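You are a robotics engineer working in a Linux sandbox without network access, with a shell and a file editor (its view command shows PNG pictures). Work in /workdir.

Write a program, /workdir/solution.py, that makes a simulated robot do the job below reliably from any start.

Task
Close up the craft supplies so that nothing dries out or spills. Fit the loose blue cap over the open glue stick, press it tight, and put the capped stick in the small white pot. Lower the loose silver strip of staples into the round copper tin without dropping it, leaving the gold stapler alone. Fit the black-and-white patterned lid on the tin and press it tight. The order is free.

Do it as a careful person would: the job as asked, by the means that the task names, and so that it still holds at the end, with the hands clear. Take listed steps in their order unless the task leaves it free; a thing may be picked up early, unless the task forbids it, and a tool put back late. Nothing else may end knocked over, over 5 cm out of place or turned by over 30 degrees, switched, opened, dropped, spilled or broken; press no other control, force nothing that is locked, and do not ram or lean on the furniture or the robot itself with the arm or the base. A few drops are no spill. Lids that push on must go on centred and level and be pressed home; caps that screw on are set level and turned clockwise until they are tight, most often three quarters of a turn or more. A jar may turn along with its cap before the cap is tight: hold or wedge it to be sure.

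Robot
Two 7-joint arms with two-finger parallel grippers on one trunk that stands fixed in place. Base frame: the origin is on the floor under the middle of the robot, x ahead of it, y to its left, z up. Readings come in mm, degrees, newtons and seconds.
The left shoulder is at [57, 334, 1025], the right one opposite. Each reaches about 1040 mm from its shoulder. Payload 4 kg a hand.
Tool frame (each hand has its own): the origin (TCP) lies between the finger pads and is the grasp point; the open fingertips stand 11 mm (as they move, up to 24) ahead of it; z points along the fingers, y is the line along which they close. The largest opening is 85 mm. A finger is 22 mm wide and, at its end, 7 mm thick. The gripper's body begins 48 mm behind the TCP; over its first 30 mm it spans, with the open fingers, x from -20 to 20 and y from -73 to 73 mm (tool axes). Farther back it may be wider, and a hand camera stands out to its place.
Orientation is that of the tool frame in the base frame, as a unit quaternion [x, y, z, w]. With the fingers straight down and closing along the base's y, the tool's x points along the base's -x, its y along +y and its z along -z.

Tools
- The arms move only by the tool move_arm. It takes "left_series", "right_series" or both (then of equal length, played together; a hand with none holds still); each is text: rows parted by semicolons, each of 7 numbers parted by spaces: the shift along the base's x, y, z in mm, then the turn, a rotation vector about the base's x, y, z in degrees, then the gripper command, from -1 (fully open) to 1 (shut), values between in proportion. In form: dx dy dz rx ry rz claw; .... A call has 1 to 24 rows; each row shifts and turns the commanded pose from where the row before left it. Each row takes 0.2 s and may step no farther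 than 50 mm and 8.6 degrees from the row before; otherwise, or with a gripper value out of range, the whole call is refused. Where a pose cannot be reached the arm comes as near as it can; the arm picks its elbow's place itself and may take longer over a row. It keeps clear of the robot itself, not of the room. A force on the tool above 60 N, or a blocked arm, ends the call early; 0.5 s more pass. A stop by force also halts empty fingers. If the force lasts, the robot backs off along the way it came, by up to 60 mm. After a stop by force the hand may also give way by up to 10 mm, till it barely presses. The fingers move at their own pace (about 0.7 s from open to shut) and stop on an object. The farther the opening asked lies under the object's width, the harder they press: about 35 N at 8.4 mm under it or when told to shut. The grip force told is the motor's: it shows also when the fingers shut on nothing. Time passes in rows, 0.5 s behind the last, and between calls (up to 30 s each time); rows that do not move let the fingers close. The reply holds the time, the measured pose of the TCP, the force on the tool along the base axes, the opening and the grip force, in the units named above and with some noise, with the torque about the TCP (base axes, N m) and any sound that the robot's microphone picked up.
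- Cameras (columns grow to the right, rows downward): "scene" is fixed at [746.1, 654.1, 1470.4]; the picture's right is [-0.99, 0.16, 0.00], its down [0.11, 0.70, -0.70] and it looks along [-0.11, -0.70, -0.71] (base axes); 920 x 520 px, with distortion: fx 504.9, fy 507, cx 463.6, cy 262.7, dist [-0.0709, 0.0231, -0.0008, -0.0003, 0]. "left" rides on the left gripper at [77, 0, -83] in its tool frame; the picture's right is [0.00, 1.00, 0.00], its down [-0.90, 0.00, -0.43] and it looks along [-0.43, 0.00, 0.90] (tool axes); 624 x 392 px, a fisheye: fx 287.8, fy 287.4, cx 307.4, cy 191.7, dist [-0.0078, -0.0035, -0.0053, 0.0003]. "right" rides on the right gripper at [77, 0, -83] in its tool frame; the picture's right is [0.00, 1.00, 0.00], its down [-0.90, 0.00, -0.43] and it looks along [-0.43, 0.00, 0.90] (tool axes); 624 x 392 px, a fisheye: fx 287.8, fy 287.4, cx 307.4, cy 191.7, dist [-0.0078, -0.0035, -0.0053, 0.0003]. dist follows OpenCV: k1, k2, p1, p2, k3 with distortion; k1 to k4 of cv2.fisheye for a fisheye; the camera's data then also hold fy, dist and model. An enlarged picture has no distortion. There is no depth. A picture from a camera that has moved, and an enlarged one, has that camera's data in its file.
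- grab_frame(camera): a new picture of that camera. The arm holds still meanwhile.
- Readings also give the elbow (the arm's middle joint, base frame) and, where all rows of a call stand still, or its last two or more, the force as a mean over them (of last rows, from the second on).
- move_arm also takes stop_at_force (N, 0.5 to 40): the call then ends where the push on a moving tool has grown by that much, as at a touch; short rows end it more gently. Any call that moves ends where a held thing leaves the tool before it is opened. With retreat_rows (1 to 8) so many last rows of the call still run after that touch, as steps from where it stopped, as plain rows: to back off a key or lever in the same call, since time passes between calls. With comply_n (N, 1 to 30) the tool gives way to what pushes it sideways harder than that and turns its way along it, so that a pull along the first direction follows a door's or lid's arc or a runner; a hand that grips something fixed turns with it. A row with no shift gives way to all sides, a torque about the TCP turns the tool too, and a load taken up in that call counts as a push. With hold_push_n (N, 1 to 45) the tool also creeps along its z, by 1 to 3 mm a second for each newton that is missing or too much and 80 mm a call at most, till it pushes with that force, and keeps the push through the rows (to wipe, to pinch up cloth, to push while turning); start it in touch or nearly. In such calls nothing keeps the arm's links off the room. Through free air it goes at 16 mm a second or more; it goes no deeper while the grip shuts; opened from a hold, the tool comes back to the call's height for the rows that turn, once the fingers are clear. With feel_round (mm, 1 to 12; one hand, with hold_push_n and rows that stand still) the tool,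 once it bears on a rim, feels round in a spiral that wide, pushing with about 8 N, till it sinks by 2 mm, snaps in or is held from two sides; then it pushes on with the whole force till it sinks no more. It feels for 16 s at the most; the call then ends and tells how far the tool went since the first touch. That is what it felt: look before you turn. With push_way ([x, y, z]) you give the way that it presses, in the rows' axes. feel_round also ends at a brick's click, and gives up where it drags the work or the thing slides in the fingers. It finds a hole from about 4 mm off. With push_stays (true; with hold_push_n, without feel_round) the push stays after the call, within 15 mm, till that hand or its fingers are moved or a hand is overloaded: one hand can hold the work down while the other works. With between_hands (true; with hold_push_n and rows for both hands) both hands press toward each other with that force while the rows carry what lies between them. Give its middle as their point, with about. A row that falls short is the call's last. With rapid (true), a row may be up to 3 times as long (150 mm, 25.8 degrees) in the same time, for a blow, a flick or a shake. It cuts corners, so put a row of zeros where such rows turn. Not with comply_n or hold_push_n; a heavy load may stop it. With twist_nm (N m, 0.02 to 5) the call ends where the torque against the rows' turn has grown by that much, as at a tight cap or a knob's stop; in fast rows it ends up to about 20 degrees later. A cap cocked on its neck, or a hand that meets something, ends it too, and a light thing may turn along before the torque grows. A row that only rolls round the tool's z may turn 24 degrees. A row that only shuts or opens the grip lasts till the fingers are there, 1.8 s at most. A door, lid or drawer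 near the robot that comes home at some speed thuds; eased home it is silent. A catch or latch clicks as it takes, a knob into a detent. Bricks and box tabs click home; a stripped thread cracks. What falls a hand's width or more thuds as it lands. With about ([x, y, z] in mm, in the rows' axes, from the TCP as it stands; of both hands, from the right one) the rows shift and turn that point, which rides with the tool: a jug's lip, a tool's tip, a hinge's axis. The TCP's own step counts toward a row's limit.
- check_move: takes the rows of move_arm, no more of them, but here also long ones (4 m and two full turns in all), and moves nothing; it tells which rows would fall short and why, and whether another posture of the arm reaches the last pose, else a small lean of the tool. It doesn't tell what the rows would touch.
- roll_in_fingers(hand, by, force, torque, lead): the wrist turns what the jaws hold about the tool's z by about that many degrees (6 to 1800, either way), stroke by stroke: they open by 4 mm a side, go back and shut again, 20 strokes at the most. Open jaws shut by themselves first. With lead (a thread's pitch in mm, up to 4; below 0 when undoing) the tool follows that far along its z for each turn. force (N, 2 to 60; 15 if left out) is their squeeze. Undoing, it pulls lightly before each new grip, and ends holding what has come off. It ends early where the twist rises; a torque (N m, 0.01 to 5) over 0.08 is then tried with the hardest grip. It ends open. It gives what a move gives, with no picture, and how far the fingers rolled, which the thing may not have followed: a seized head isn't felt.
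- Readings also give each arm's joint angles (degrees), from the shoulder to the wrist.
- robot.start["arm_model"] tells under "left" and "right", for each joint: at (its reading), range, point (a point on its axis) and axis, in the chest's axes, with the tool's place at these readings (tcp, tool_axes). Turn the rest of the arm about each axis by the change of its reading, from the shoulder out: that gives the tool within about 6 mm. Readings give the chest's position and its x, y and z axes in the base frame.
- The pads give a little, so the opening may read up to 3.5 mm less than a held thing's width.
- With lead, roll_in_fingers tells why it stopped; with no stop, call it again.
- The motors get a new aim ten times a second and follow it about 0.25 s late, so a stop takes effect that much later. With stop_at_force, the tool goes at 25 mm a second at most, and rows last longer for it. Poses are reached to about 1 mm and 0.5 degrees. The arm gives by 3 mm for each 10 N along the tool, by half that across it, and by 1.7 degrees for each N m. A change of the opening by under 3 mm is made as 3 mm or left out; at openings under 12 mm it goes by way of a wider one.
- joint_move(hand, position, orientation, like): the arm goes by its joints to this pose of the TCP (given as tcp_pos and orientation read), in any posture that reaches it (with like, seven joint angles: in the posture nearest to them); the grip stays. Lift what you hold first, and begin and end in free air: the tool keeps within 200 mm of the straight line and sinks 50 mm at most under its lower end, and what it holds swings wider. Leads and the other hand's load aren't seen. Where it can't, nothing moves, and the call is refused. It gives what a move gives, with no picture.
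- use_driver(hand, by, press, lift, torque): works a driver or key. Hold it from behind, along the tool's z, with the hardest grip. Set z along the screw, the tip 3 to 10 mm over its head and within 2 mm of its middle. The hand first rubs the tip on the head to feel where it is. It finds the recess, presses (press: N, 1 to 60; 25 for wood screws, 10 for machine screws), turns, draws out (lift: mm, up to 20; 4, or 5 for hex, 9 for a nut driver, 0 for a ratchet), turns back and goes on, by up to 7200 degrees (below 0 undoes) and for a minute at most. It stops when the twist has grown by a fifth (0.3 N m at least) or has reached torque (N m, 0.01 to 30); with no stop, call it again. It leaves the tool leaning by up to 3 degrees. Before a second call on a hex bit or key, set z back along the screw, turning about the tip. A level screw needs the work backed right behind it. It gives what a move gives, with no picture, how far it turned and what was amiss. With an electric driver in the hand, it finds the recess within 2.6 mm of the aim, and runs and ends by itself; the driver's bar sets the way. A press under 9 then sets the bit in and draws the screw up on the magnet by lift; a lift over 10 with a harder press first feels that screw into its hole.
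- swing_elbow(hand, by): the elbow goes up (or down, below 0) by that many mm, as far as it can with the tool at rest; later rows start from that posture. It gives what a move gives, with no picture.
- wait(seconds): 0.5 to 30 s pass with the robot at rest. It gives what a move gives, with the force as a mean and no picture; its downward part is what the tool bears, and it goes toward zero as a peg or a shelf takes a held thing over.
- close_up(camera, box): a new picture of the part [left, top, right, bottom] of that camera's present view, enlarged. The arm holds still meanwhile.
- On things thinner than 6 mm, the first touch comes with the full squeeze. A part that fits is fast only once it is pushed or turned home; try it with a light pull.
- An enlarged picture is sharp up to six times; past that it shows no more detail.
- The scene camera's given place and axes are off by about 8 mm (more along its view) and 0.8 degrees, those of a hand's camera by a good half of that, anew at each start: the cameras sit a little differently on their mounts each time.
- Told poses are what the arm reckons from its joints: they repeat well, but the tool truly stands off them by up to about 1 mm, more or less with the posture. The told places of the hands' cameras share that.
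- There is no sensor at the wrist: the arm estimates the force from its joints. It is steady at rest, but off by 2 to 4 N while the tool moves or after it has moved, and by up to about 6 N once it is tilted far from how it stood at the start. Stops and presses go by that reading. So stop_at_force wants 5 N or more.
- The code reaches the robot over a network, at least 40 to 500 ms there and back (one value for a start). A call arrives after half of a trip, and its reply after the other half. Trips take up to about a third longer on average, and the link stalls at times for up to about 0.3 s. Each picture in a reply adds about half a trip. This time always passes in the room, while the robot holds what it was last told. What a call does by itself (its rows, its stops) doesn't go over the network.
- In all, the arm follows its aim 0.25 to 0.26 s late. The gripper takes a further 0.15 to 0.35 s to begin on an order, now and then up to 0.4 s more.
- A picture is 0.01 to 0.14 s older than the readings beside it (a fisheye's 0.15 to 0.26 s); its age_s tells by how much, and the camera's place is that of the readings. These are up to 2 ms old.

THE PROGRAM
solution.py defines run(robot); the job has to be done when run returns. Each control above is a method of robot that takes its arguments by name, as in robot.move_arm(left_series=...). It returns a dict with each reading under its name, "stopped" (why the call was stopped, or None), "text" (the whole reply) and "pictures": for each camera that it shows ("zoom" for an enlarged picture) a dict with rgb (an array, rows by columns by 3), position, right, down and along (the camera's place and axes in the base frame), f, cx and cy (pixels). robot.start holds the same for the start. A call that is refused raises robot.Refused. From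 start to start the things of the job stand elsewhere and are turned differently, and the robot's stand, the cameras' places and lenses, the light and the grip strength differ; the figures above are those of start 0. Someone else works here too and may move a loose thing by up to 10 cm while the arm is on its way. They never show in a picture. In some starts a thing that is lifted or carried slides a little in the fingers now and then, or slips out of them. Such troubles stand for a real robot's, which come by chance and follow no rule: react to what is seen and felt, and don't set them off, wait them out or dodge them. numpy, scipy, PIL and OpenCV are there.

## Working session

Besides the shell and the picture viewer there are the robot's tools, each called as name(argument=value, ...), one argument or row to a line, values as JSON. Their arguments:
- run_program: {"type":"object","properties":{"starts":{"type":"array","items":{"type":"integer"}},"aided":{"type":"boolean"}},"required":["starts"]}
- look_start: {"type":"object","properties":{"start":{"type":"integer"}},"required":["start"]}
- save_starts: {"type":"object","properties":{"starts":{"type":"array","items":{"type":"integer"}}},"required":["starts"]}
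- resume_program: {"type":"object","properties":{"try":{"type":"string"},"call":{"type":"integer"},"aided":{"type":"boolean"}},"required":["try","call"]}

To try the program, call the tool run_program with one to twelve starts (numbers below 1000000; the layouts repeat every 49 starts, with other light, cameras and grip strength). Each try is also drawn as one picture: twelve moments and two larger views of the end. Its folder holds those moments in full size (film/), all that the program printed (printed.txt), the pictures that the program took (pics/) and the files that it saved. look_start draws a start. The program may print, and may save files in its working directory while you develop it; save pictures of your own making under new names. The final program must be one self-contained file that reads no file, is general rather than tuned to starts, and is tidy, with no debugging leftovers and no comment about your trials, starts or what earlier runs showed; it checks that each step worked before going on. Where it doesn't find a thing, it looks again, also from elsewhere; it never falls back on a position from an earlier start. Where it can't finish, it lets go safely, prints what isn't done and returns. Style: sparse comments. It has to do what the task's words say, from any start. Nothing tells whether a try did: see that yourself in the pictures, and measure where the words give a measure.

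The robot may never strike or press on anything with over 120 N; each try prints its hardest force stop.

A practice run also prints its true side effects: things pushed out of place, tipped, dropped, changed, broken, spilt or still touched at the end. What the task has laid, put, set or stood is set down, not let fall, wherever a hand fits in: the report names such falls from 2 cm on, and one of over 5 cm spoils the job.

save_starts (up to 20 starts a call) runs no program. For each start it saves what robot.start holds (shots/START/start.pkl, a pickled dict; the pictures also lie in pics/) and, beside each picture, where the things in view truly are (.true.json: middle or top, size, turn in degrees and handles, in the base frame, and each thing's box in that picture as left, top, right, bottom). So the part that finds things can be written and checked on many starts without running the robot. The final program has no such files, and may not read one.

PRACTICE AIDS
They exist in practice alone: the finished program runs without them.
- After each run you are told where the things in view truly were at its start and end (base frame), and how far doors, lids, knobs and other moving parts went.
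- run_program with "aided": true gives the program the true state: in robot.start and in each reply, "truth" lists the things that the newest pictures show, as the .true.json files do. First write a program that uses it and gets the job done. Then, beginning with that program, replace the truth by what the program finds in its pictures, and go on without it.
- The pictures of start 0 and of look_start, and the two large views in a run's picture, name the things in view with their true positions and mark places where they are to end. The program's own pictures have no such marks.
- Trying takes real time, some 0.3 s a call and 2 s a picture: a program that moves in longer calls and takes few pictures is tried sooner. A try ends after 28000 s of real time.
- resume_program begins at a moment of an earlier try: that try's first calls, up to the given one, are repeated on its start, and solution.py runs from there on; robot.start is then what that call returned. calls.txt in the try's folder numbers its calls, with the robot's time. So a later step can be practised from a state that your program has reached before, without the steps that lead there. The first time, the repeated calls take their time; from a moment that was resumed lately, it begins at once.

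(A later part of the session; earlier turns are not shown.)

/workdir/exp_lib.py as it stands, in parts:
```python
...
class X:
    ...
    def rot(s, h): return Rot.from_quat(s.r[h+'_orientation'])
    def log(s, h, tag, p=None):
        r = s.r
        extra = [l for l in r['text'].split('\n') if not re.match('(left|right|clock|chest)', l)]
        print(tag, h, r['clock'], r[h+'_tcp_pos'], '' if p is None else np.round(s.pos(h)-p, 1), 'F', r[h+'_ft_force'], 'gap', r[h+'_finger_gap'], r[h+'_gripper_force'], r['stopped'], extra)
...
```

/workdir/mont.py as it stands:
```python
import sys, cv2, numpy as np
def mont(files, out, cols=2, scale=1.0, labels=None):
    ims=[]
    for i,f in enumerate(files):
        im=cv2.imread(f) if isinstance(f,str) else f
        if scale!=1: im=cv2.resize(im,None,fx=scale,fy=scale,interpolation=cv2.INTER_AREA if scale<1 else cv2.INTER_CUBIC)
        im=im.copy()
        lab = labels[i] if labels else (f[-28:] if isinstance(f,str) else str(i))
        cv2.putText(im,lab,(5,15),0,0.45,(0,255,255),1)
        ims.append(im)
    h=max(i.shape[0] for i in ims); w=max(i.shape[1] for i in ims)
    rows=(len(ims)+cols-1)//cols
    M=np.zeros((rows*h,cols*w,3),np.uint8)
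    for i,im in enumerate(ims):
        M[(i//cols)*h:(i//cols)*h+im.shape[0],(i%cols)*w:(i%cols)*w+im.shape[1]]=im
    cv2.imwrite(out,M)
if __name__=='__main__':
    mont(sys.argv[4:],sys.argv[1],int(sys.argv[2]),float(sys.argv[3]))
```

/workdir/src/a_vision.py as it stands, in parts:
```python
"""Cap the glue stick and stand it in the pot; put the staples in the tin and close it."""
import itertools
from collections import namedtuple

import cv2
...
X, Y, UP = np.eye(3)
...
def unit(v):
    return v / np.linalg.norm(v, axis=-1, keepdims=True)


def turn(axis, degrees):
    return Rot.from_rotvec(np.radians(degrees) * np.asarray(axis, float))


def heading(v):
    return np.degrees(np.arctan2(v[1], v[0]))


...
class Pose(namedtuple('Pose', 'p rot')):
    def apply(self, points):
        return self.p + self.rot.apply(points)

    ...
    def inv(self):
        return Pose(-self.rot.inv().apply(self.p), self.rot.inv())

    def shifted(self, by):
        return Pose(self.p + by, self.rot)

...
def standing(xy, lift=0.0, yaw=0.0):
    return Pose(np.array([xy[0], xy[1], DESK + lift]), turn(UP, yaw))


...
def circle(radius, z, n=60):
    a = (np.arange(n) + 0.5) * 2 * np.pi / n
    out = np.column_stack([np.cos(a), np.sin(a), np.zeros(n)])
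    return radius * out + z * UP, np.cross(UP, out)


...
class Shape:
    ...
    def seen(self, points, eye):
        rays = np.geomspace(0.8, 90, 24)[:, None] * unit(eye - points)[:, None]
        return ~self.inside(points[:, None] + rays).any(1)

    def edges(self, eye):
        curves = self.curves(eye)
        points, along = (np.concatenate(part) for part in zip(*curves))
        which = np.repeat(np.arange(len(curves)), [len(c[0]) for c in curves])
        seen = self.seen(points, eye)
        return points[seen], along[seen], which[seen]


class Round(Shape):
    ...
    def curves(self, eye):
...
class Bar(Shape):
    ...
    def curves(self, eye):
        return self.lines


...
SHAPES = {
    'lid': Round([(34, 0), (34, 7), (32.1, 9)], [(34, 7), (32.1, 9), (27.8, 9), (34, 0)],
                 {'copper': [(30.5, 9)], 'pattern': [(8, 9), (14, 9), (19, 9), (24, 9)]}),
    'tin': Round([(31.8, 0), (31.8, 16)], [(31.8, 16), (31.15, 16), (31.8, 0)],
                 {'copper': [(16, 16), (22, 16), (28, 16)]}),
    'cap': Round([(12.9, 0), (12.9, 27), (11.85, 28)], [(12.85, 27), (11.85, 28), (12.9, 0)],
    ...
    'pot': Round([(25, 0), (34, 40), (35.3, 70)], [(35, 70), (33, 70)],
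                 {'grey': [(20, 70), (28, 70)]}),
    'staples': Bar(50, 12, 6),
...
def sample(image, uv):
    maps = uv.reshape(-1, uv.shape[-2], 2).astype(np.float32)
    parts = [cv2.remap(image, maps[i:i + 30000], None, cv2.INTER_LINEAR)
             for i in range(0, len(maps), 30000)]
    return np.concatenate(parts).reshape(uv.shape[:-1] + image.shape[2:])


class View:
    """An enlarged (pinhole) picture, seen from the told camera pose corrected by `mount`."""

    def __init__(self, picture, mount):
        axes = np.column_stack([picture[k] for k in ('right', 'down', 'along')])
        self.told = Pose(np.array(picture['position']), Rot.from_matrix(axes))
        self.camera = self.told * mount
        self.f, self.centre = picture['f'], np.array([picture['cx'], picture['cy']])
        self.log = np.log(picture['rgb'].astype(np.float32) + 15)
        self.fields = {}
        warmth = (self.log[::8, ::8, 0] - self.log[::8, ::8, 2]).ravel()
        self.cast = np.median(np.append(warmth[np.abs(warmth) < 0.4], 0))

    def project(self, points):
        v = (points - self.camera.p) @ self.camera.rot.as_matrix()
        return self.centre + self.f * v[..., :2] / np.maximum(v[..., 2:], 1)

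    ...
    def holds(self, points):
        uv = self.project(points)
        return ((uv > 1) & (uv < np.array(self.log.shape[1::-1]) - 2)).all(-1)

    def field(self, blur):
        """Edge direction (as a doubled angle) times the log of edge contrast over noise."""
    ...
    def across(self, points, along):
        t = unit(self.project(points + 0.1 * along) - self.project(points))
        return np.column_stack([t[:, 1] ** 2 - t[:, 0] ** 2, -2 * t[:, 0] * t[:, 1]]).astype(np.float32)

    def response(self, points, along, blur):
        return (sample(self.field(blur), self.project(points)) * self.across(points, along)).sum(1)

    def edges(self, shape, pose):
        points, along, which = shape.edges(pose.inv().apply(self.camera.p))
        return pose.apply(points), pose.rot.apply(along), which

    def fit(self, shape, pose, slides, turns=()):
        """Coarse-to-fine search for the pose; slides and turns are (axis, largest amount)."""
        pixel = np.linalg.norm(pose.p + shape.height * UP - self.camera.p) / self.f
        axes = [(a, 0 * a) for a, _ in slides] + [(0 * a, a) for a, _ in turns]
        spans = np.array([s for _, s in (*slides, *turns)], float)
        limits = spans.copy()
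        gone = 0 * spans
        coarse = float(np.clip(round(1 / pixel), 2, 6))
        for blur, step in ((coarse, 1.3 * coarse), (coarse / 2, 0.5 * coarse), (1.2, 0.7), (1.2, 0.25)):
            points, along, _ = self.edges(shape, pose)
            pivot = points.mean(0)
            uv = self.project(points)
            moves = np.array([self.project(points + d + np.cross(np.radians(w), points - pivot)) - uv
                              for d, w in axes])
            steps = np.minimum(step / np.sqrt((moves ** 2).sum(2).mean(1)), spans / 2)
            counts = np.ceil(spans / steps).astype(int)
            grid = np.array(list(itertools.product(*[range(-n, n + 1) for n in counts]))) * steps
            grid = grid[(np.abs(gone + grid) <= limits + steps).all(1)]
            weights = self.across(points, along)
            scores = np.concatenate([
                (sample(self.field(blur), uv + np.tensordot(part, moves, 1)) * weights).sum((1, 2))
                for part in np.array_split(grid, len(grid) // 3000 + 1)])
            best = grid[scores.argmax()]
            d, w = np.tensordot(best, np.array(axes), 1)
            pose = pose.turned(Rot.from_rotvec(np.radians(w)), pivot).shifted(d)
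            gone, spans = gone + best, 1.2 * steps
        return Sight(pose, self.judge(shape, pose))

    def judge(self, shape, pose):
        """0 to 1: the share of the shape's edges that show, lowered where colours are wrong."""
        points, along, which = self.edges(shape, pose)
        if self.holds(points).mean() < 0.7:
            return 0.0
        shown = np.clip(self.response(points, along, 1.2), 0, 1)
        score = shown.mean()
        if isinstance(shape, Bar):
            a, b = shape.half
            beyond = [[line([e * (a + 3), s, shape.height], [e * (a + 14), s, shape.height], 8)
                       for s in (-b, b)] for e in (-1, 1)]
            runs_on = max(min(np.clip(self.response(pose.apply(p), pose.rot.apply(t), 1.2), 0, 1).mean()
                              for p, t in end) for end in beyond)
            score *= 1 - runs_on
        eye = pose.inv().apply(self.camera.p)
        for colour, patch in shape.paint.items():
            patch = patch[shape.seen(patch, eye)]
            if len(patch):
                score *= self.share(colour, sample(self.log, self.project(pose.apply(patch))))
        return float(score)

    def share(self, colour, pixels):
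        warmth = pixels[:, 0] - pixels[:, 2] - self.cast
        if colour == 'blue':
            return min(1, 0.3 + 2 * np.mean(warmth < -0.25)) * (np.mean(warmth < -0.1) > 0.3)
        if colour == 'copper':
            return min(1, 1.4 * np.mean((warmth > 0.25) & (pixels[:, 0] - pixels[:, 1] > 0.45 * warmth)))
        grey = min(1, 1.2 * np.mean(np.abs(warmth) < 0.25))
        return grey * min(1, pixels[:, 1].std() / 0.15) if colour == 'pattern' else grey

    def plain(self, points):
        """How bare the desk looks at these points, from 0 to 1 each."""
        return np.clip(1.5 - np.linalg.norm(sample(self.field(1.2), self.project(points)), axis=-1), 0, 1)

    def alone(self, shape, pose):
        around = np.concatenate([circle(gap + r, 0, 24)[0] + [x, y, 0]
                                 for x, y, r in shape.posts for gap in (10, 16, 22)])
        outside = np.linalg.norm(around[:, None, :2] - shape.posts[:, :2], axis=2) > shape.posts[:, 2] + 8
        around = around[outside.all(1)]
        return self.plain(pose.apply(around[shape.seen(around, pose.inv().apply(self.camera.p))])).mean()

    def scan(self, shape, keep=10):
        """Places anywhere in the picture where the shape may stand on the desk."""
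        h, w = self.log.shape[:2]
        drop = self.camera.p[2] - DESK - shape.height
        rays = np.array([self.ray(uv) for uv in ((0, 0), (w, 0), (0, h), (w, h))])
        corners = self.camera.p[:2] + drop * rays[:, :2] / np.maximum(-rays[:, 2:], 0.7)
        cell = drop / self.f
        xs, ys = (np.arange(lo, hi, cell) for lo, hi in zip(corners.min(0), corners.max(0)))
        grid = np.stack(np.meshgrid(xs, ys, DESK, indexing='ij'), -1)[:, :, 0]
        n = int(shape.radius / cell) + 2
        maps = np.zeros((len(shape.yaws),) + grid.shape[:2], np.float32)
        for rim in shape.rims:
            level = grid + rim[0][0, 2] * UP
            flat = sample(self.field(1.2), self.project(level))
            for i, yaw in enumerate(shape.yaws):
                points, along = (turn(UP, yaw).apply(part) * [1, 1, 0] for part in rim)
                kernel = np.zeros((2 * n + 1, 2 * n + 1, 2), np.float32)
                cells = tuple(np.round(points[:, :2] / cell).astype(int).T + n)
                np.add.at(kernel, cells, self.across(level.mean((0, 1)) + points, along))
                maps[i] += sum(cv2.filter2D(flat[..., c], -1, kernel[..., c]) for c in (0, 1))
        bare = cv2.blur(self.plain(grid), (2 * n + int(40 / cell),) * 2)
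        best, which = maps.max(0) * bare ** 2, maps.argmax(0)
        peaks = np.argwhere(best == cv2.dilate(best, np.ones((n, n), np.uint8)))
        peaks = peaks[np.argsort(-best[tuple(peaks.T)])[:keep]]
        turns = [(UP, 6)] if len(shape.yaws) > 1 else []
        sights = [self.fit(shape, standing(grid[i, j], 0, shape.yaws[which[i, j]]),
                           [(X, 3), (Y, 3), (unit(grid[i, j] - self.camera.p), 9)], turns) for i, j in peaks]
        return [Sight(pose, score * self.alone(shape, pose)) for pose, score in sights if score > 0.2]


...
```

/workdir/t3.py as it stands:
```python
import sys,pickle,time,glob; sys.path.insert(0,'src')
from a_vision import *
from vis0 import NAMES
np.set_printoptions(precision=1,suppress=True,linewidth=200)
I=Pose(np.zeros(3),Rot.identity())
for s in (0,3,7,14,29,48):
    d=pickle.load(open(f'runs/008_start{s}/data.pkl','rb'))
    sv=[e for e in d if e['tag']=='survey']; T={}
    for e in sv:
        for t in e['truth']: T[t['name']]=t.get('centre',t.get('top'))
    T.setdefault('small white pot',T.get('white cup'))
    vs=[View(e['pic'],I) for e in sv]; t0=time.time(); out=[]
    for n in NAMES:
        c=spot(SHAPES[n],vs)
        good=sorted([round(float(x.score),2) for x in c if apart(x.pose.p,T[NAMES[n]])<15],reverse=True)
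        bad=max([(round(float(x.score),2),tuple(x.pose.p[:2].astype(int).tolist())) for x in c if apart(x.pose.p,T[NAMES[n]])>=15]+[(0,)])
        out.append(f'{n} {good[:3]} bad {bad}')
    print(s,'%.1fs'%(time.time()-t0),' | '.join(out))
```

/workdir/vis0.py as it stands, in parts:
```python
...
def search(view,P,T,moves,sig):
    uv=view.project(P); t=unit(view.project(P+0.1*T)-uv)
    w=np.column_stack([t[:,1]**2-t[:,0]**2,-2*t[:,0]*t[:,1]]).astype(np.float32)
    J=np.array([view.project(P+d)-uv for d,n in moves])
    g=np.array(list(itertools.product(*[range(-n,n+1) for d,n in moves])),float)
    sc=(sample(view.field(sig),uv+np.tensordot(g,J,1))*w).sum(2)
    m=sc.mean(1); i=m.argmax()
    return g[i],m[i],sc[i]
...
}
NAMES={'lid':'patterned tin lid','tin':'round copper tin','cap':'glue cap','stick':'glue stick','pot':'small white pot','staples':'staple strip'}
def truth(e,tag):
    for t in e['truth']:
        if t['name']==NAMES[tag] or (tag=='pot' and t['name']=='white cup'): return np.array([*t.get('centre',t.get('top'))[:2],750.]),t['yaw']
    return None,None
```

```bash
cd /workdir && cat > t4.py <<'E'
import sys,pickle,time,glob; sys.path.insert(0,'src')
from a_vision import *
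from vis0 import NAMES
from mont import mont
np.set_printoptions(precision=2,suppress=True,linewidth=200)
I=Pose(np.zeros(3),Rot.identity())
n=sys.argv[1]; sh=SHAPES[n]; ims=[]; lab=[]
for s in (0,3,7,14,29,48):
    d=pickle.load(open(f'runs/008_start{s}/data.pkl','rb'))
    sv=[e for e in d if e['tag']=='survey']; T={}
    for e in sv:
        for t in e['truth']: T[t['name']]=t.get('centre',t.get('top'))
    T.setdefault('small white pot',T.get('white cup'))
    for e in sv:
        v=View(e['pic'],I); p=standing(T[NAMES[n]])
        if not v.holds(p.apply(circle(sh.radius,sh.height)[0])).all(): continue
        g=v.fit(sh,p,[(X,12),(Y,12)])
        P,A,W=v.edges(sh,g.pose); r=np.clip(v.response(P,A,1.2),0,1)
        eye=g.pose.inv().apply(v.camera.p); cs={}
        for c,patch in sh.paint.items():
            patch=patch[sh.seen(patch,eye)]
            if len(patch):
                px=sample(v.log,v.project(g.pose.apply(patch))); cs[c]=(round(float(v.share(c,px)),2),np.percentile(px[:,0]-px[:,2]-v.cast,[10,50]))
        print(s,round(g.score,2),g.pose.p-p.p,np.array([r[W==i].mean() for i in np.unique(W)]),cs,round(v.alone(sh,g.pose),2))
        c=v.project(g.pose.p+UP*sh.height/2).astype(int); k=5; H=32 if n!='pot' else 55; k=320/(2*H)
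        M=np.array([[k,0,-k*(c[0]-H)],[0,k,-k*(c[1]-H)]],float)
        im=cv2.warpAffine(e['pic']['rgb'][...,::-1].copy(),M,(320,320),flags=cv2.INTER_CUBIC)
        for uv in v.project(P)[::2]: cv2.circle(im,tuple(((uv-(c-H))*k).round().astype(int).tolist()),1,(0,0,255),-1)
        ims.append(im); lab.append(f'{s} {g.score:.2f}')
mont(ims,'tmp/m.png',6,1,lab)
E
python3 t4.py stick
```

```text
0 0.8 [-3.57  3.78  0.  ] [0.61 0.59 0.93 0.86 0.98 0.97 0.78 0.83] {'grey': (1.0, array([0.05, 0.07])), 'blue': (1.0, array([-0.81, -0.34]))} 0.64
0 0.33 [-7.09 -0.04  0.  ] [0.5  0.71 0.64 0.68 1.   1.   1.   0.78] {'grey': (1.0, array([0.04, 0.05])), 'blue': (0.45, array([-0.24, -0.1 ]))} 0.62
3 0.0 [0.7  7.55 0.  ] [0.61 0.69 0.59 0.55 1.   1.   1.   1.  ] {'grey': (1.0, array([0.03, 0.04])), 'blue': (0.0, array([-0.13, -0.06]))} 0.66
3 0.25 [-1.15  1.52  0.  ] [0.96 0.9  0.86 0.78 0.76 0.86 1.   0.12] {'grey': (1.0, array([0.04, 0.06])), 'blue': (0.3, array([-0.14, -0.08]))} 0.73
7 0.0 [6.45 9.05 0.  ] [0.56 0.49 0.76 0.73 0.79 0.9  1.   0.57] {'grey': (1.0, array([0.03, 0.05])), 'blue': (0.0, array([-0.17, -0.03]))} 0.69
7 0.84 [5.35 1.14 0.  ] [1.   0.97 0.79 0.64 0.85 0.95 0.49 0.75] {'grey': (1.0, array([0.05, 0.06])), 'blue': (1.0, array([-0.41, -0.15]))} 0.74
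14 0.81 [2.24 1.15 0.  ] [0.78 0.7  0.81 0.65 0.65 0.99 1.   1.  ] {'grey': (1.0, array([0.02, 0.03])), 'blue': (1.0, array([-0.62, -0.38]))} 0.63
29 0.72 [-5.07 -0.72  0.  ] [0.71 0.53 0.75 0.78 0.41 0.92 1.   0.79] {'grey': (1.0, array([-0.  ,  0.01])), 'blue': (1.0, array([-0.67, -0.39]))} 0.64
48 0.0 [-8.36 10.87  0.  ] [0.46 0.76 0.52 0.47 0.87 1.   0.91 1.  ] {'grey': (1.0, array([0.05, 0.06])), 'blue': (0.0, array([-0.06, -0.01]))} 0.7
```

View /workdir/tmp/m.png

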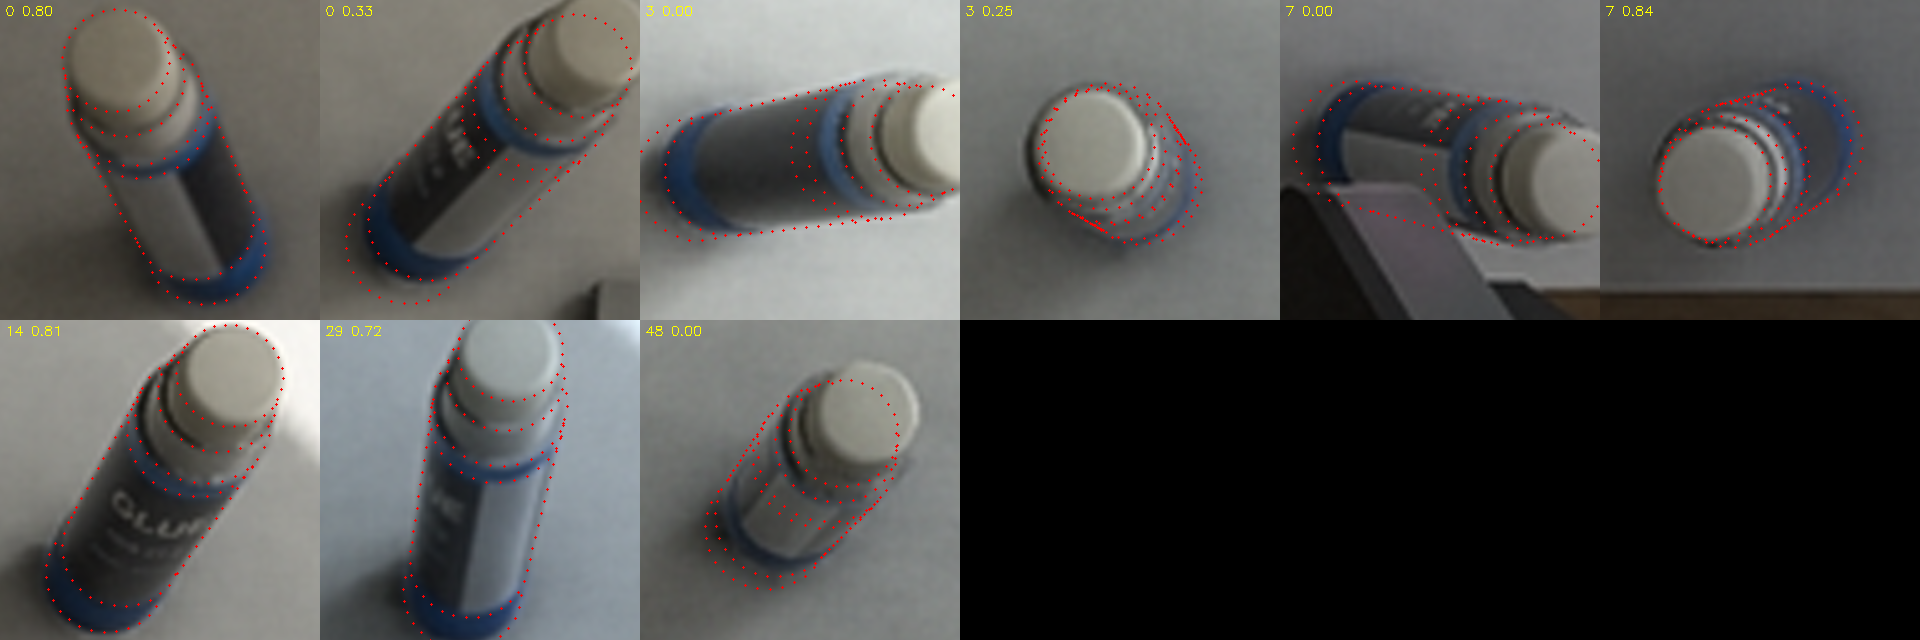

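```bash
cd /workdir && python3 - <<'E'
s=open('src/a_vision.py').read()
s=s.replace("""        self.cast = np.median(np.append(warmth[np.abs(warmth) < 0.4], 0))
""","""        self.cast = np.median(np.append(warmth[np.abs(warmth) < 0.4], 0))
        self.blue = np.clip((self.log[..., 2] - self.log[..., 0] + self.cast - 0.08) / 0.2, 0, 1)
""")
s=s.replace("""        for blur, step in ((coarse, 1.3 * coarse), (coarse / 2, 0.5 * coarse), (1.2, 0.7), (1.2, 0.25)):
            points, along, _ = self.edges(shape, pose)
            pivot = points.mean(0)
            uv = self.project(points)
""","""        for blur, step in ((coarse, 1.2 * coarse), (coarse / 2, 0.5 * coarse), (1.2, 0.7), (1.2, 0.25)):
            points, along = self.edges(shape, pose)
            weights, n = self.across(points, along), len(points)
            if step > 0.7:
                points = np.concatenate([points, self.patch(shape, pose, 'blue')])
            pivot = points.mean(0)
            uv = self.project(points)
""")
s=s.replace("""            counts = np.ceil(spans / steps).astype(int)
            grid = np.array(list(itertools.product(*[range(-n, n + 1) for n in counts]))) * steps
""","""            counts = np.ceil(spans / steps).astype(int)
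            grid = np.array(list(itertools.product(*[range(-k, k + 1) for k in counts]))) * steps
""")
s=s.replace("""            weights = self.across(points, along)
            scores = np.concatenate([
                (sample(self.field(blur), uv + np.tensordot(part, moves, 1)) * weights).sum((1, 2))
                for part in np.array_split(grid, len(grid) // 3000 + 1)])
            best = grid[scores.argmax()]
""","""            scores = []
            for part in np.array_split(grid, len(grid) // 3000 + 1):
                at = uv + np.tensordot(part, moves, 1)
                score = (sample(self.field(blur), at[:, :n]) * weights).sum(2).mean(1)
                scores.append(score + 2 * sample(self.blue, at[:, n:]).mean(1) if len(uv) > n else score)
            best = grid[np.concatenate(scores).argmax()]
""")
s=s.replace("""        points, along, which = shape.edges(pose.inv().apply(self.camera.p))
        return pose.apply(points), pose.rot.apply(along), which
""","""        points, along = shape.edges(pose.inv().apply(self.camera.p))
        return pose.apply(points), pose.rot.apply(along)

    def patch(self, shape, pose, colour):
        points = shape.paint.get(colour, np.empty((0, 3)))
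        return pose.apply(points[shape.seen(points, pose.inv().apply(self.camera.p))])
""")
s=s.replace("""        curves = self.curves(eye)
        points, along = (np.concatenate(part) for part in zip(*curves))
        which = np.repeat(np.arange(len(curves)), [len(c[0]) for c in curves])
        seen = self.seen(points, eye)
        return points[seen], along[seen], which[seen]
""","""        points, along = (np.concatenate(part) for part in zip(*self.curves(eye)))
        seen = self.seen(points, eye)
        return points[seen], along[seen]
""")
s=s.replace("points, along, which = self.edges(shape, pose)","points, along = self.edges(shape, pose)")
s=s.replace("""        eye = pose.inv().apply(self.camera.p)
        for colour, patch in shape.paint.items():
            patch = patch[shape.seen(patch, eye)]
            if len(patch):
                score *= self.share(colour, sample(self.log, self.project(pose.apply(patch))))
""","""        for colour in shape.paint:
            patch = self.patch(shape, pose, colour)
            if len(patch):
                score *= self.share(colour, sample(self.log, self.project(patch)))
""")
s=s.replace("return min(1, 0.3 + 2 * np.mean(warmth < -0.25)) * (np.mean(warmth < -0.1) > 0.3)","return min(1, 2 * np.clip((-warmth - 0.05) / 0.15, 0, 1).mean())")
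s=s.replace("np.clip(1.5 - np.linalg.norm","np.clip(2.2 - np.linalg.norm")
s=s.replace("""        best, which = maps.max(0) * bare ** 2, maps.argmax(0)
""","""        best, which = maps.max(0) * bare ** 2, maps.argmax(0)
        if 'blue' in shape.paint:
            zone = sample(self.blue, self.project(grid + shape.paint['blue'][0, 2] * UP))
            best *= np.minimum(cv2.blur(zone, (2 * n, 2 * n)), 0.15) + 0.01
""")
s=s.replace("""[(X, 3), (Y, 3), (unit(grid[i, j] - self.camera.p), 9)], turns) for i, j in peaks]""","""[(X, play), (Y, play), (unit(grid[i, j] - self.camera.p), 9)], turns) for i, j in peaks]""")
s=s.replace("""        turns = [(UP, 6)] if len(shape.yaws) > 1 else []
""","""        turns = [(UP, 6)] if len(shape.yaws) > 1 else []
        play = 3 + shape.height / 10
""")
open('src/a_vision.py','w').write(s)
t=open('t4.py').read()
t=t.replace("P,A,W=v.edges(sh,g.pose); r=","P,A=v.edges(sh,g.pose); W=0*P[:,0]; r=")
open('t4.py','w').write(t)
E
python3 t3.py; python3 t4.py pot
```

```text
0 8.8s lid [0.96] bad (0,) | tin [0.77] bad (0.29, (615, -230)) | cap [0.73, 0.48] bad (0.55, (631, 601)) | stick [0.59] bad (0.18, (829, -185)) | pot [0.94] bad (0.72, (937, -207)) | staples [0.68] bad (0.4, (1047, 155))
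3 8.8s lid [0.93] bad (0,) | tin [0.77] bad (0.25, (485, 376)) | cap [0.8] bad (0.35, (926, 549)) | stick [0.5] bad (0.2, (940, 549)) | pot [0.9] bad (0.63, (855, -161)) | staples [0.69] bad (0.37, (950, 204))
7 9.1s lid [0.92] bad (0,) | tin [0.85] bad (0.28, (615, -26)) | cap [0.8] bad (0.38, (904, 536)) | stick [0.63] bad (0.27, (736, -237)) | pot [0.76] bad (0.69, (856, -248)) | staples [0.76] bad (0.37, (565, 657))
14 8.8s lid [0.91] bad (0,) | tin [0.82] bad (0.37, (569, -364)) | cap [0.65] bad (0.35, (966, 450)) | stick [0.57] bad (0.15, (990, 449)) | pot [0.88] bad (0.72, (896, -250)) | staples [0.73] bad (0.22, (1069, 219))
29 8.9s lid [0.93] bad (0.52, (703, 13)) | tin [0.89] bad (0.27, (706, 42)) | cap [0.73] bad (0.57, (815, -197)) | stick [0.45] bad (0.28, (829, -191)) | pot [0.9] bad (0.69, (931, -206)) | staples [0.77] bad (0.56, (442, 157))
48 8.9s lid [0.92] bad (0,) | tin [0.82] bad (0.27, (702, 3)) | cap [0.76] bad (0.56, (813, -220)) | stick [0.58] bad (0.17, (826, -234)) | pot [0.86] bad (0.76, (928, -245)) | staples [0.78] bad (0.35, (1040, 105))
0 0.97 [-3.64  5.32  0.  ] [0.97] {'grey': (1.0, array([-0.07, -0.05]))} 0.97
0 0.97 [-2.3 -3.5  0. ] [0.97] {'grey': (1.0, array([-0.08, -0.07]))} 0.92
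3 0.99 [-0.69  6.25  0.  ] [0.99] {'grey': (1.0, array([-0.06, -0.01]))} 0.92
3 0.99 [ 0.32 -1.13  0.  ] [0.99] {'grey': (1.0, array([-0.07, -0.05]))} 0.86
7 0.99 [6.06 2.91 0.  ] [0.99] {'grey': (1.0, array([-0.08, -0.05]))} 0.77
14 0.98 [2.9 2.2 0. ] [0.98] {'grey': (1.0, array([-0.08, -0.05]))} 0.85
14 0.96 [4.38 8.49 0.  ] [0.96] {'grey': (1.0, array([-0.07, -0.04]))} 0.9
29 0.97 [-7.34 -4.08  0.  ] [0.97] {'grey': (1.0, array([-0.1 , -0.07]))} 0.95
29 0.98 [0.64 3.4  0.  ] [0.98] {'grey': (1.0, array([-0.11, -0.08]))} 0.93
48 0.95 [-6.    5.81  0.  ] [0.95] {'grey': (1.0, array([-0.11, -0.07]))} 0.84
48 0.96 [-5.26  2.25  0.  ] [0.96] {'grey': (1.0, array([-0.08, -0.05]))} 0.93
```

View /workdir/tmp/m.png

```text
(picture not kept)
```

```bash
cd /workdir && python3 - <<'E'
s=open('src/a_vision.py').read()
s=s.replace("""        warmth = (self.log[::8, ::8, 0] - self.log[::8, ::8, 2]).ravel()
        self.cast = np.median(np.append(warmth[np.abs(warmth) < 0.4], 0))
        self.blue = np.clip((self.log[..., 2] - self.log[..., 0] + self.cast - 0.08) / 0.2, 0, 1)
""","""        warmth = self.log[..., 0] - self.log[..., 2]
        self.cast = np.median(np.append(warmth[np.abs(warmth) < 0.4], 0))
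        self.level = np.median(self.log[..., 1])
        self.blue = np.clip((self.cast - warmth - 0.08) / 0.2, 0, 1)
        self.grey = np.clip((0.35 - np.abs(warmth - self.cast)) / 0.15, 0, 1)
""")
s=s.replace("""        grey = min(1, 1.2 * np.mean(np.abs(warmth) < 0.25))
""","""        if colour == 'shade':
            return np.clip((self.level - np.percentile(pixels[:, 1], 20)) / 0.3, 0.2, 1)
        grey = min(1, 1.2 * np.mean(np.abs(warmth) < 0.25))
""")
s=s.replace("""{'grey': [(20, 70), (28, 70)]}),""","""{'grey': [(20, 70), (28, 70)], 'shade': [(8, 70), (16, 70), (24, 70)]}),""")
s=s.replace("""        return np.clip(2.2 - np.linalg.norm(sample(self.field(1.2), self.project(points)), axis=-1), 0, 1)
""","""        uv = self.project(points)
        return np.clip(2.2 - np.linalg.norm(sample(self.field(1.2), uv), axis=-1), 0, 1) * sample(self.grey, uv)
""")
open('src/a_vision.py','w').write(s)
E
python3 t3.py; python3 - <<'E'
import pickle,numpy as np
for s in range(0,49,4):
    d=pickle.load(open(f'/workdir/shots/{s}/start.pkl','rb'))
    print(s,d['left_tcp_pos'],d['left_orientation'],d['left_joint angles'][6],d['right_tcp_pos'],d['right_orientation'],d['right_joint angles'][6],d['chest position'], d['chest axes'][0])
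print(d.keys(), d['pictures']['left'].keys())
E
grep -h -A3 -i "check_move" runs/*/calls.txt | head -5; grep -rh "fall short" runs/*/log.txt runs/*/printed.txt | head -3 | cut -c1-400
```

```text
0 9.8s lid [0.96] bad (0,) | tin [0.77] bad (0.27, (705, 265)) | cap [0.73, 0.46] bad (0.54, (631, 601)) | stick [0.59] bad (0.18, (829, -185)) | pot [0.94] bad (0.66, (804, 144)) | staples [0.75] bad (0.41, (468, -510))
3 9.3s lid [0.93] bad (0,) | tin [0.77] bad (0.22, (687, 190)) | cap [0.8] bad (0.27, (1013, 307)) | stick [0.5] bad (0.17, (976, -156)) | pot [0.9] bad (0.53, (888, -67)) | staples [0.68] bad (0.42, (1017, -349))
7 10.0s lid [0.92] bad (0,) | tin [0.78] bad (0.28, (615, -26)) | cap [0.8] bad (0.31, (589, -215)) | stick [0.6] bad (0.27, (736, -237)) | pot [0.76] bad (0.57, (892, -158)) | staples [0.76] bad (0.38, (975, 125))
14 9.8s lid [0.91] bad (0,) | tin [0.82] bad (0.2, (655, 13)) | cap [0.65] bad (0.3, (995, -246)) | stick [0.57] bad (0.13, (793, -232)) | pot [0.88] bad (0.64, (810, -43)) | staples [0.72] bad (0.34, (1021, 120))
29 9.7s lid [0.93, 0.47] bad (0,) | tin [0.89] bad (0.27, (706, 42)) | cap [0.73] bad (0.56, (815, -197)) | stick [0.45] bad (0.28, (829, -191)) | pot [0.9] bad (0.54, (965, -118)) | staples [0.76] bad (0.46, (442, -105))
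48 10.3s lid [0.92] bad (0,) | tin [0.82] bad (0.27, (702, 3)) | cap [0.76] bad (0.56, (813, -219)) | stick [0.58] bad (0.17, (826, -234)) | pot [0.86] bad (0.54, (867, -93)) | staples [0.78] bad (0.46, (874, -39))
0 [407.3, 213.6, 1084.3] [0.0, 1.0, 0.0, 0.0] 130.6 [448.0, -102.1, 1112.7] [0.0, 1.0, 0.0, 0.0] 145.0 [-0.1, -0.0, 1024.7] [1.0, -0.0002, 0.0]
4 [478.0, 342.4, 1090.3] [0.0, 1.0, 0.0, 0.001] 146.2 [526.0, -135.1, 1033.4] [0.0, 1.0, 0.001, 0.0] 141.9 [-0.0, 0.1, 1025.0] [1.0, -0.0002, 0.0]
8 [369.5, 273.9, 1138.5] [0.0, 1.0, 0.0, 0.0] 123.3 [452.2, -82.2, 1095.3] [0.0, 1.0, 0.0, 0.0] 142.4 [-0.1, 0.1, 1024.9] [1.0, -0.0002, 0.0]
12 [482.2, 460.9, 1101.0] [0.0, 1.0, 0.002, 0.001] -150.8 [374.6, -31.9, 1075.5] [0.0, 1.0, 0.0, 0.0] 134.8 [-0.1, -0.1, 1024.9] [1.0, -0.0002, 0.0]
16 [447.8, 104.1, 1075.6] [0.0, 1.0, 0.0, 0.0] 141.9 [285.6, -591.9, 1083.7] [0.001, 1.0, 0.0, 0.0] -130.9 [0.1, -0.2, 1024.9] [1.0, -0.0002, 0.0]
20 [452.5, 301.0, 1033.0] [0.0, 1.0, 0.0, 0.0] 128.0 [455.1, -64.6, 1093.4] [0.0, 1.0, 0.0, 0.0] 141.4 [0.2, -0.1, 1024.9] [1.0, -0.0002, 0.0]
24 [401.0, 225.0, 1106.5] [0.0, 1.0, 0.0, 0.0] 161.9 [433.5, -152.8, 1096.7] [-0.003, 1.0, -0.002, -0.001] 146.2 [-0.0, 0.1, 1024.6] [1.0, -0.0002, 0.0]
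28 [510.3, 186.8, 1047.2] [0.0, 1.0, 0.0, 0.0] 147.6 [499.5, -214.7, 1042.3] [0.002, 1.0, 0.0, 0.0] 141.9 [0.1, -0.0, 1024.8] [1.0, -0.0002, 0.0]
32 [447.9, 307.5, 1091.0] [-0.001, 1.0, 0.001, 0.0] 148.5 [451.4, -87.9, 1116.8] [0.0, 1.0, 0.0, 0.0] 141.8 [-0.2, -0.0, 1024.9] [1.0, -0.0002, 0.0]
36 [518.9, 352.6, 1034.2] [0.001, 1.0, 0.001, 0.001] -157.4 [443.5, -121.3, 1043.3] [0.0, 1.0, 0.0, 0.0] 136.8 [-0.2, 0.2, 1024.8] [1.0, -0.0002, 0.0]
40 [448.9, 306.8, 1041.3] [-0.001, 1.0, -0.001, 0.001] 130.1 [475.3, -561.2, 1106.5] [0.001, 1.0, 0.0, 0.0] -140.7 [-0.0, -0.0, 1025.0] [1.0, -0.0002, 0.0]
44 [413.0, 202.4, 1110.3] [0.0, 1.0, 0.0, 0.001] 132.5 [312.3, -570.9, 1076.6] [0.0, 1.0, 0.001, 0.0] -135.7 [0.1, 0.1, 1024.8] [1.0, 0.0, 0.0]
48 [442.0, 127.8, 1087.2] [0.0, 1.0, 0.0, 0.0] 143.2 [486.1, -242.7, 1072.0] [0.0, 1.0, 0.0, 0.0] 143.4 [-0.1, 0.2, 1024.8] [1.0, -0.0002, 0.0]
dict_keys(['stopped', 'text', 'clock', 'left_tcp_pos', 'left_orientation', 'left_ft_force', 'left_ft_torque', 'left_finger_gap', 'left_gripper_force', 'left_joint angles', 'left_elbow', 'right_tcp_pos', 'right_orientation', 'right_ft_force', 'right_ft_torque', 'right_finger_gap', 'right_gripper_force', 'right_joint angles', 'right_elbow', 'chest position', 'chest axes', 'pictures', 'arm_model']) dict_keys(['position', 'right', 'down', 'along', 'f', 'cx', 'cy', 'fy', 'dist', 'model', 'age_s', 'rgb'])
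2 3.4 s check_move
3 6.2 s move_arm
4 9.2 s move_arm
5 10.9 s move_arm
{'stopped': None, 'text': 'left hand would fall short: row 1, 2 (row 1: joint 4 at its end (1 is at the shoulder); short by 341.0 mm and 0.0 degrees; no clear posture reaches the last pose from here)', 'left hand would fall short': 'row 1, 2 (row 1: joint 4 at its end (1 is at the shoulder); short by 341.0 mm and 0.0 degrees; no clear posture reaches the last pose from here)', 'truth': [{'name': '
```

```bash
cd /workdir && cat > src/b_arm.py <<'E'


# ---------------------------------------------------------------- arms

WRIST, REACH = 309, 718
GAZE, PALM = 9.5, 40


class Setback(Exception):
    """A step went wrong, and what is known about the desk may be out of date."""


class Stance(namedtuple('Stance', 'p azimuth tilt')):
    """A tool pose with level jaws: the fingers lean by `tilt` toward `azimuth`, the camera on that side."""

    @property
    def pose(self):
        return Pose(self.p, Rot.from_euler('xyz', [180, -self.tilt, self.azimuth], degrees=True))

    def raised(self, by):
        return self._replace(p=self.p + by * UP)

    def steps(self, goal, length):
        swing = np.hypot(goal.azimuth - self.azimuth, goal.tilt - self.tilt)
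        n = int(max(np.linalg.norm(goal.p - self.p) / length, swing / 7.5)) + 1
        return [Stance(*(a + (b - a) * k / n for a, b in zip(self, goal))) for k in range(1, n + 1)]


def bringing(local, point, azimuth, tilt):
    """The stance that brings a point given in the tool frame to a point of the room."""
    return Stance(point - Stance(0 * UP, azimuth, tilt).pose.apply(local), azimuth, tilt)


def fingertip(gap):
    swing = gap / 114.3 - 0.103
    return 11 + 57.15 * (np.sqrt(1 - swing ** 2) - 0.767)


def block(x, y, z, step):
    axes = [np.linspace(lo, hi, int((hi - lo) / step) + 2) for lo, hi in (x, y, z)]
    return np.stack(np.meshgrid(*axes), -1).reshape(-1, 3)


def hand_points(*gaps):
    parts = [block((-20, 20), (0, 42), (-104, -48), 20), block((-38, 38), (0, 38), (-250, -104), 30),
             block((-54, -32), (0, 25), (-120, -84), 20), block((63, 98), (0, 14), (-115, -85), 20),
             block((31, 75), (0, 50), (-166, -144), 25), block((-19, 19), (40, 73), (-92, -68), 20)]
    for gap in gaps:
        g, tip = gap / 2, fingertip(gap)
        parts += [block((-11, 11), (g, g + 7), (tip - 6, tip), 7),
                  block((-11, 11), (g, g + 13), (tip - 38, tip - 6), 8),
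                  block((-17, 17), (g, g + 31), (tip - 52, tip - 42), 14)]
    half = np.concatenate(parts)
    return np.concatenate([half, half * [1, -1, 1]])


def row(a, b):
    return np.append(b.p - a.p, np.degrees((b.rot * a.rot.inv()).as_rotvec()))


class Arm:
    def __init__(self, robot, side):
        start, model = robot.start, robot.start['arm_model'][side]
        self.robot, self.side = robot, side
        self.claw, self.load, self.snapped = -1.0, None, False
        self.read(start)
        self.aim = self.pose
        # The hands start facing the robot; they must turn round the way that unwinds the wrist.
        self.azimuth = 180 * np.sign(model['axis'][6][2] * model['at'][6])
        self.shoulder = np.array(start['chest position']) + model['point'][0] * (X + Y)
        picture = start['pictures'][side]
        self.eye, self.mount = self.pose.inv() * camera_pose(picture), Pose(0 * UP, Rot.identity())
        self.f, self.centre = picture['f'], np.array([picture['cx'], picture['cy']])
        self.size = np.array(picture['rgb'].shape[1::-1])

    def read(self, reply):
        side = self.side
        self.pose = Pose(np.array(reply[f'{side}_tcp_pos']), Rot.from_quat(reply[f'{side}_orientation']))
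        self.push, self.gap = reply[f'{side}_ft_force'][2], reply[f'{side}_finger_gap']
        self.stopped = reply['stopped']
        self.snapped |= bool(re.search('heard.*(snap|click)', reply['text']))
        if self.load and self.gap < self.load.width - 5:
            name, self.load = self.load.name, None
            self.aim = self.pose
            raise Setback(f'the {name} slipped out')

    @property
    def stance(self):
        x, y, z = self.aim.rot.as_matrix().T
        azimuth = self.azimuth + (heading(y) + 270 - self.azimuth) % 360 - 180
        return Stance(self.aim.p, azimuth, np.degrees(np.arctan2(x[2], -z[2])))

    def series(self, poses):
        rows = [np.append(row(a, b), self.claw) for a, b in zip([self.aim] + poses, poses)]
        return {f'{self.side}_series': ';'.join(' '.join(f'{v:.3f}' for v in r) for r in rows)}

    def play(self, poses, **options):
        """Run through the poses; False if the robot stopped on the way."""
        for i in range(0, len(poses), 24):
            part = poses[i:i + 24]
            reply = self.robot.move_arm(**self.series(part), **options)
            self.aim = part[-1]
            self.read(reply)
            if self.stopped:
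                self.aim = self.pose
            self.azimuth = self.stance.azimuth
            if self.stopped:
                return False
        return True

    def move(self, *goals, step=40, **options):
        path = [self.stance]
        for goal in goals:
            path += path[1:][-1:] + path[-1].steps(goal, step)
        return self.play([stance.pose for stance in path[1:]], **options)

    def go(self, *goals):
        if not self.move(*goals, step=25 if self.load else 40):
            raise Setback(f'the {self.side} arm was stopped')

    def settle(self, goal, within=0.25):
        for _ in range(5):
            self.move(goal, step=10)
            error = row(self.pose, goal.pose)
            if np.linalg.norm(error[:3]) < within and np.linalg.norm(error[3:]) < 1.5 * within:
                return
            self.aim = self.pose

    def lower(self, goal, force=7):
        """Go gently to the goal or to the first touch; gives the height left over."""
        self.move(goal, step=5, stop_at_force=force)
        return self.pose.p[2] - goal.p[2]

    def press(self, limit, floor):
        """Push straight down, against the arm's sideways give, until it snaps, resists or sinks to `floor`."""
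        line, idle = self.pose, self.push
        while not self.snapped and self.push - idle < limit and self.pose.p[2] > floor:
            error = 0.8 * row(self.pose, line)
            shift = np.clip(error[:3], -3, 3) * (X + Y) - 2.5 * UP
            if not self.play([Pose(self.aim.p + shift, turn(error[3:], 1) * self.aim.rot)]):
                break
            if line.p[2] - self.aim.p[2] > 80:
                break
        depth, force = self.pose.p[2], self.push - idle
        self.play([line.shifted((depth - line.p[2]) * UP)] * 2 if np.linalg.norm(self.aim.p - self.pose.p) < 45 else [])
        return depth, force

    def jaws(self, gap):
        self.claw = float(np.clip(1 - 2 * gap / 85, -1, 1))
        self.play([self.aim])

    def picture(self, low, high):
        self.read(self.robot.wait(seconds=0.5))
        box = np.clip([low, high], 0, self.size).astype(int).ravel().tolist()
        return View(self.robot.close_up(camera=self.side, box=box)['pictures']['zoom'], self.mount)

    def look(self, point, span):
        v = (self.pose * self.eye * self.mount).inv().apply(point)
        middle = self.centre + self.f * np.arctan2(np.hypot(*v[:2]), v[2]) * unit(v[:2])
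        half = max(52, self.f * np.arctan(span / np.linalg.norm(v)))
        middle = np.clip(middle, 30, self.size - 30)
        return self.picture(middle - half, middle + half)

    def look_wide(self):
        return self.picture(self.centre - [160, 190], self.centre + [160, 130])

    def viewpoint(self, point, azimuth, tilt, distance, angle=GAZE):
        """The stance that has the point in view at this distance and angle from the fingers' line."""
        return bringing(self.eye.p + turn(Y, -angle).apply(distance * UP), point, azimuth, tilt)

    def outward(self, point):
        return heading(point - self.shoulder)

    def stretch(self, stance):
        return np.linalg.norm(stance.pose.apply(-WRIST * UP) - self.shoulder)

    def reaches(self, *goals):
        path = [self.stance]
        for goal in goals:
            path += path[-1].steps(goal, 400)[::-8][::-1]
        reply = self.robot.check_move(**self.series([stance.pose for stance in path[1:]]))
        return 'fall short' not in reply['text']
E
python3 - <<'E'
s=open('/workdir/src/a_vision.py').read()
s=s.replace("import itertools\n","import itertools\nimport re\n")
s=s.replace('''class View:
''','''def camera_pose(picture):
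    axes = np.column_stack([picture[k] for k in ('right', 'down', 'along')])
    return Pose(np.array(picture['position']), Rot.from_matrix(axes))


class View:
''')
s=s.replace("""        axes = np.column_stack([picture[k] for k in ('right', 'down', 'along')])
        self.told = Pose(np.array(picture['position']), Rot.from_matrix(axes))
""","""        self.told = camera_pose(picture)
""")
open('/workdir/src/a_vision.py','w').write(s)
E
grep -rh -i "heard\|stopped\|stop" runs/00[4-7]*/log.txt runs/00[4-7]*/printed.txt 2>/dev/null | cut -c1-330 | head -8; cat runs/008_start0/printed.txt | head -20 | cut -c1-300
```

```text
- left 62.8 [730.8, 329.8, 773.5] [-0.2 -0.2  7.5] F [-0.3, -0.1, 1.2] gap 0.0 23.2 stopped in row 11 (left hand): the force on the tool changed by as much as was asked; the commanded pose now lies on the row's line, as far along as the tool got ["stopped in row 11 (left hand): the force on the tool changed by as much as was ask
- left 68.8 [724.7, 331.3, 775.6] [0.3 1.3 7.6] F [-0.3, 0.5, 1.3] gap 0.0 23.3 stopped in row 10 (left hand): the force on the tool changed by as much as was asked; the commanded pose now lies on the row's line, as far along as the tool got ["stopped in row 10 (left hand): the force on the tool changed by as much as was asked; 
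- left 74.7 [717.8, 330.0, 775.9] [0.3 0.  7.6] F [0.4, -0.6, 1.4] gap 0.0 23.1 stopped in row 9 (left hand): the force on the tool changed by as much as was asked; the commanded pose now lies on the row's line, as far along as the tool got ["stopped in row 9 (left hand): the force on the tool changed by as much as was asked; th
- left 81.4 [710.3, 329.9, 774.4] [-0.5 -0.1  7.6] F [1.6, 1.1, 0.6] gap 0.0 23.6 stopped in row 10 (left hand): the force on the tool changed by as much as was asked; the commanded pose now lies on the row's line, as far along as the tool got ["stopped in row 10 (left hand): the force on the tool changed by as much as was asked
- left 90.4 [731.9, 330.0, 773.6] [0.9 0.  7.7] F [-0.7, 0.5, 1.2] gap 25.9 0.1 stopped in row 9 (left hand): the force on the tool changed by as much as was asked; the commanded pose now lies on the row's line, as far along as the tool got ["stopped in row 9 (left hand): the force on the tool changed by as much as was asked; th
- left 97.0 [718.0, 330.2, 775.9] [0.4 0.2 7.7] F [0.3, 1.8, 0.7] gap 25.9 0.2 stopped in row 10 (left hand): the force on the tool changed by as much as was asked; the commanded pose now lies on the row's line, as far along as the tool got ["stopped in row 10 (left hand): the force on the tool changed by as much as was asked; t
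- left 105.3 [730.9, 329.3, 766.5] [-0.1 -0.7  7.6] F [1.5, 1.1, 2.2] gap 68.4 0.4 stopped in row 10 (left hand): the force on the tool changed by as much as was asked; the commanded pose now lies on the row's line, as far along as the tool got ["stopped in row 10 (left hand): the force on the tool changed by as much as was aske
- left 111.6 [727.1, 329.6, 768.6] [ 0.9 -0.4  7.4] F [-0.3, 0.8, 1.6] gap 68.4 0.0 stopped in row 11 (left hand): the force on the tool changed by as much as was asked; the commanded pose now lies on the row's line, as far along as the tool got ["stopped in row 11 (left hand): the force on the tool changed by as much as was ask
```

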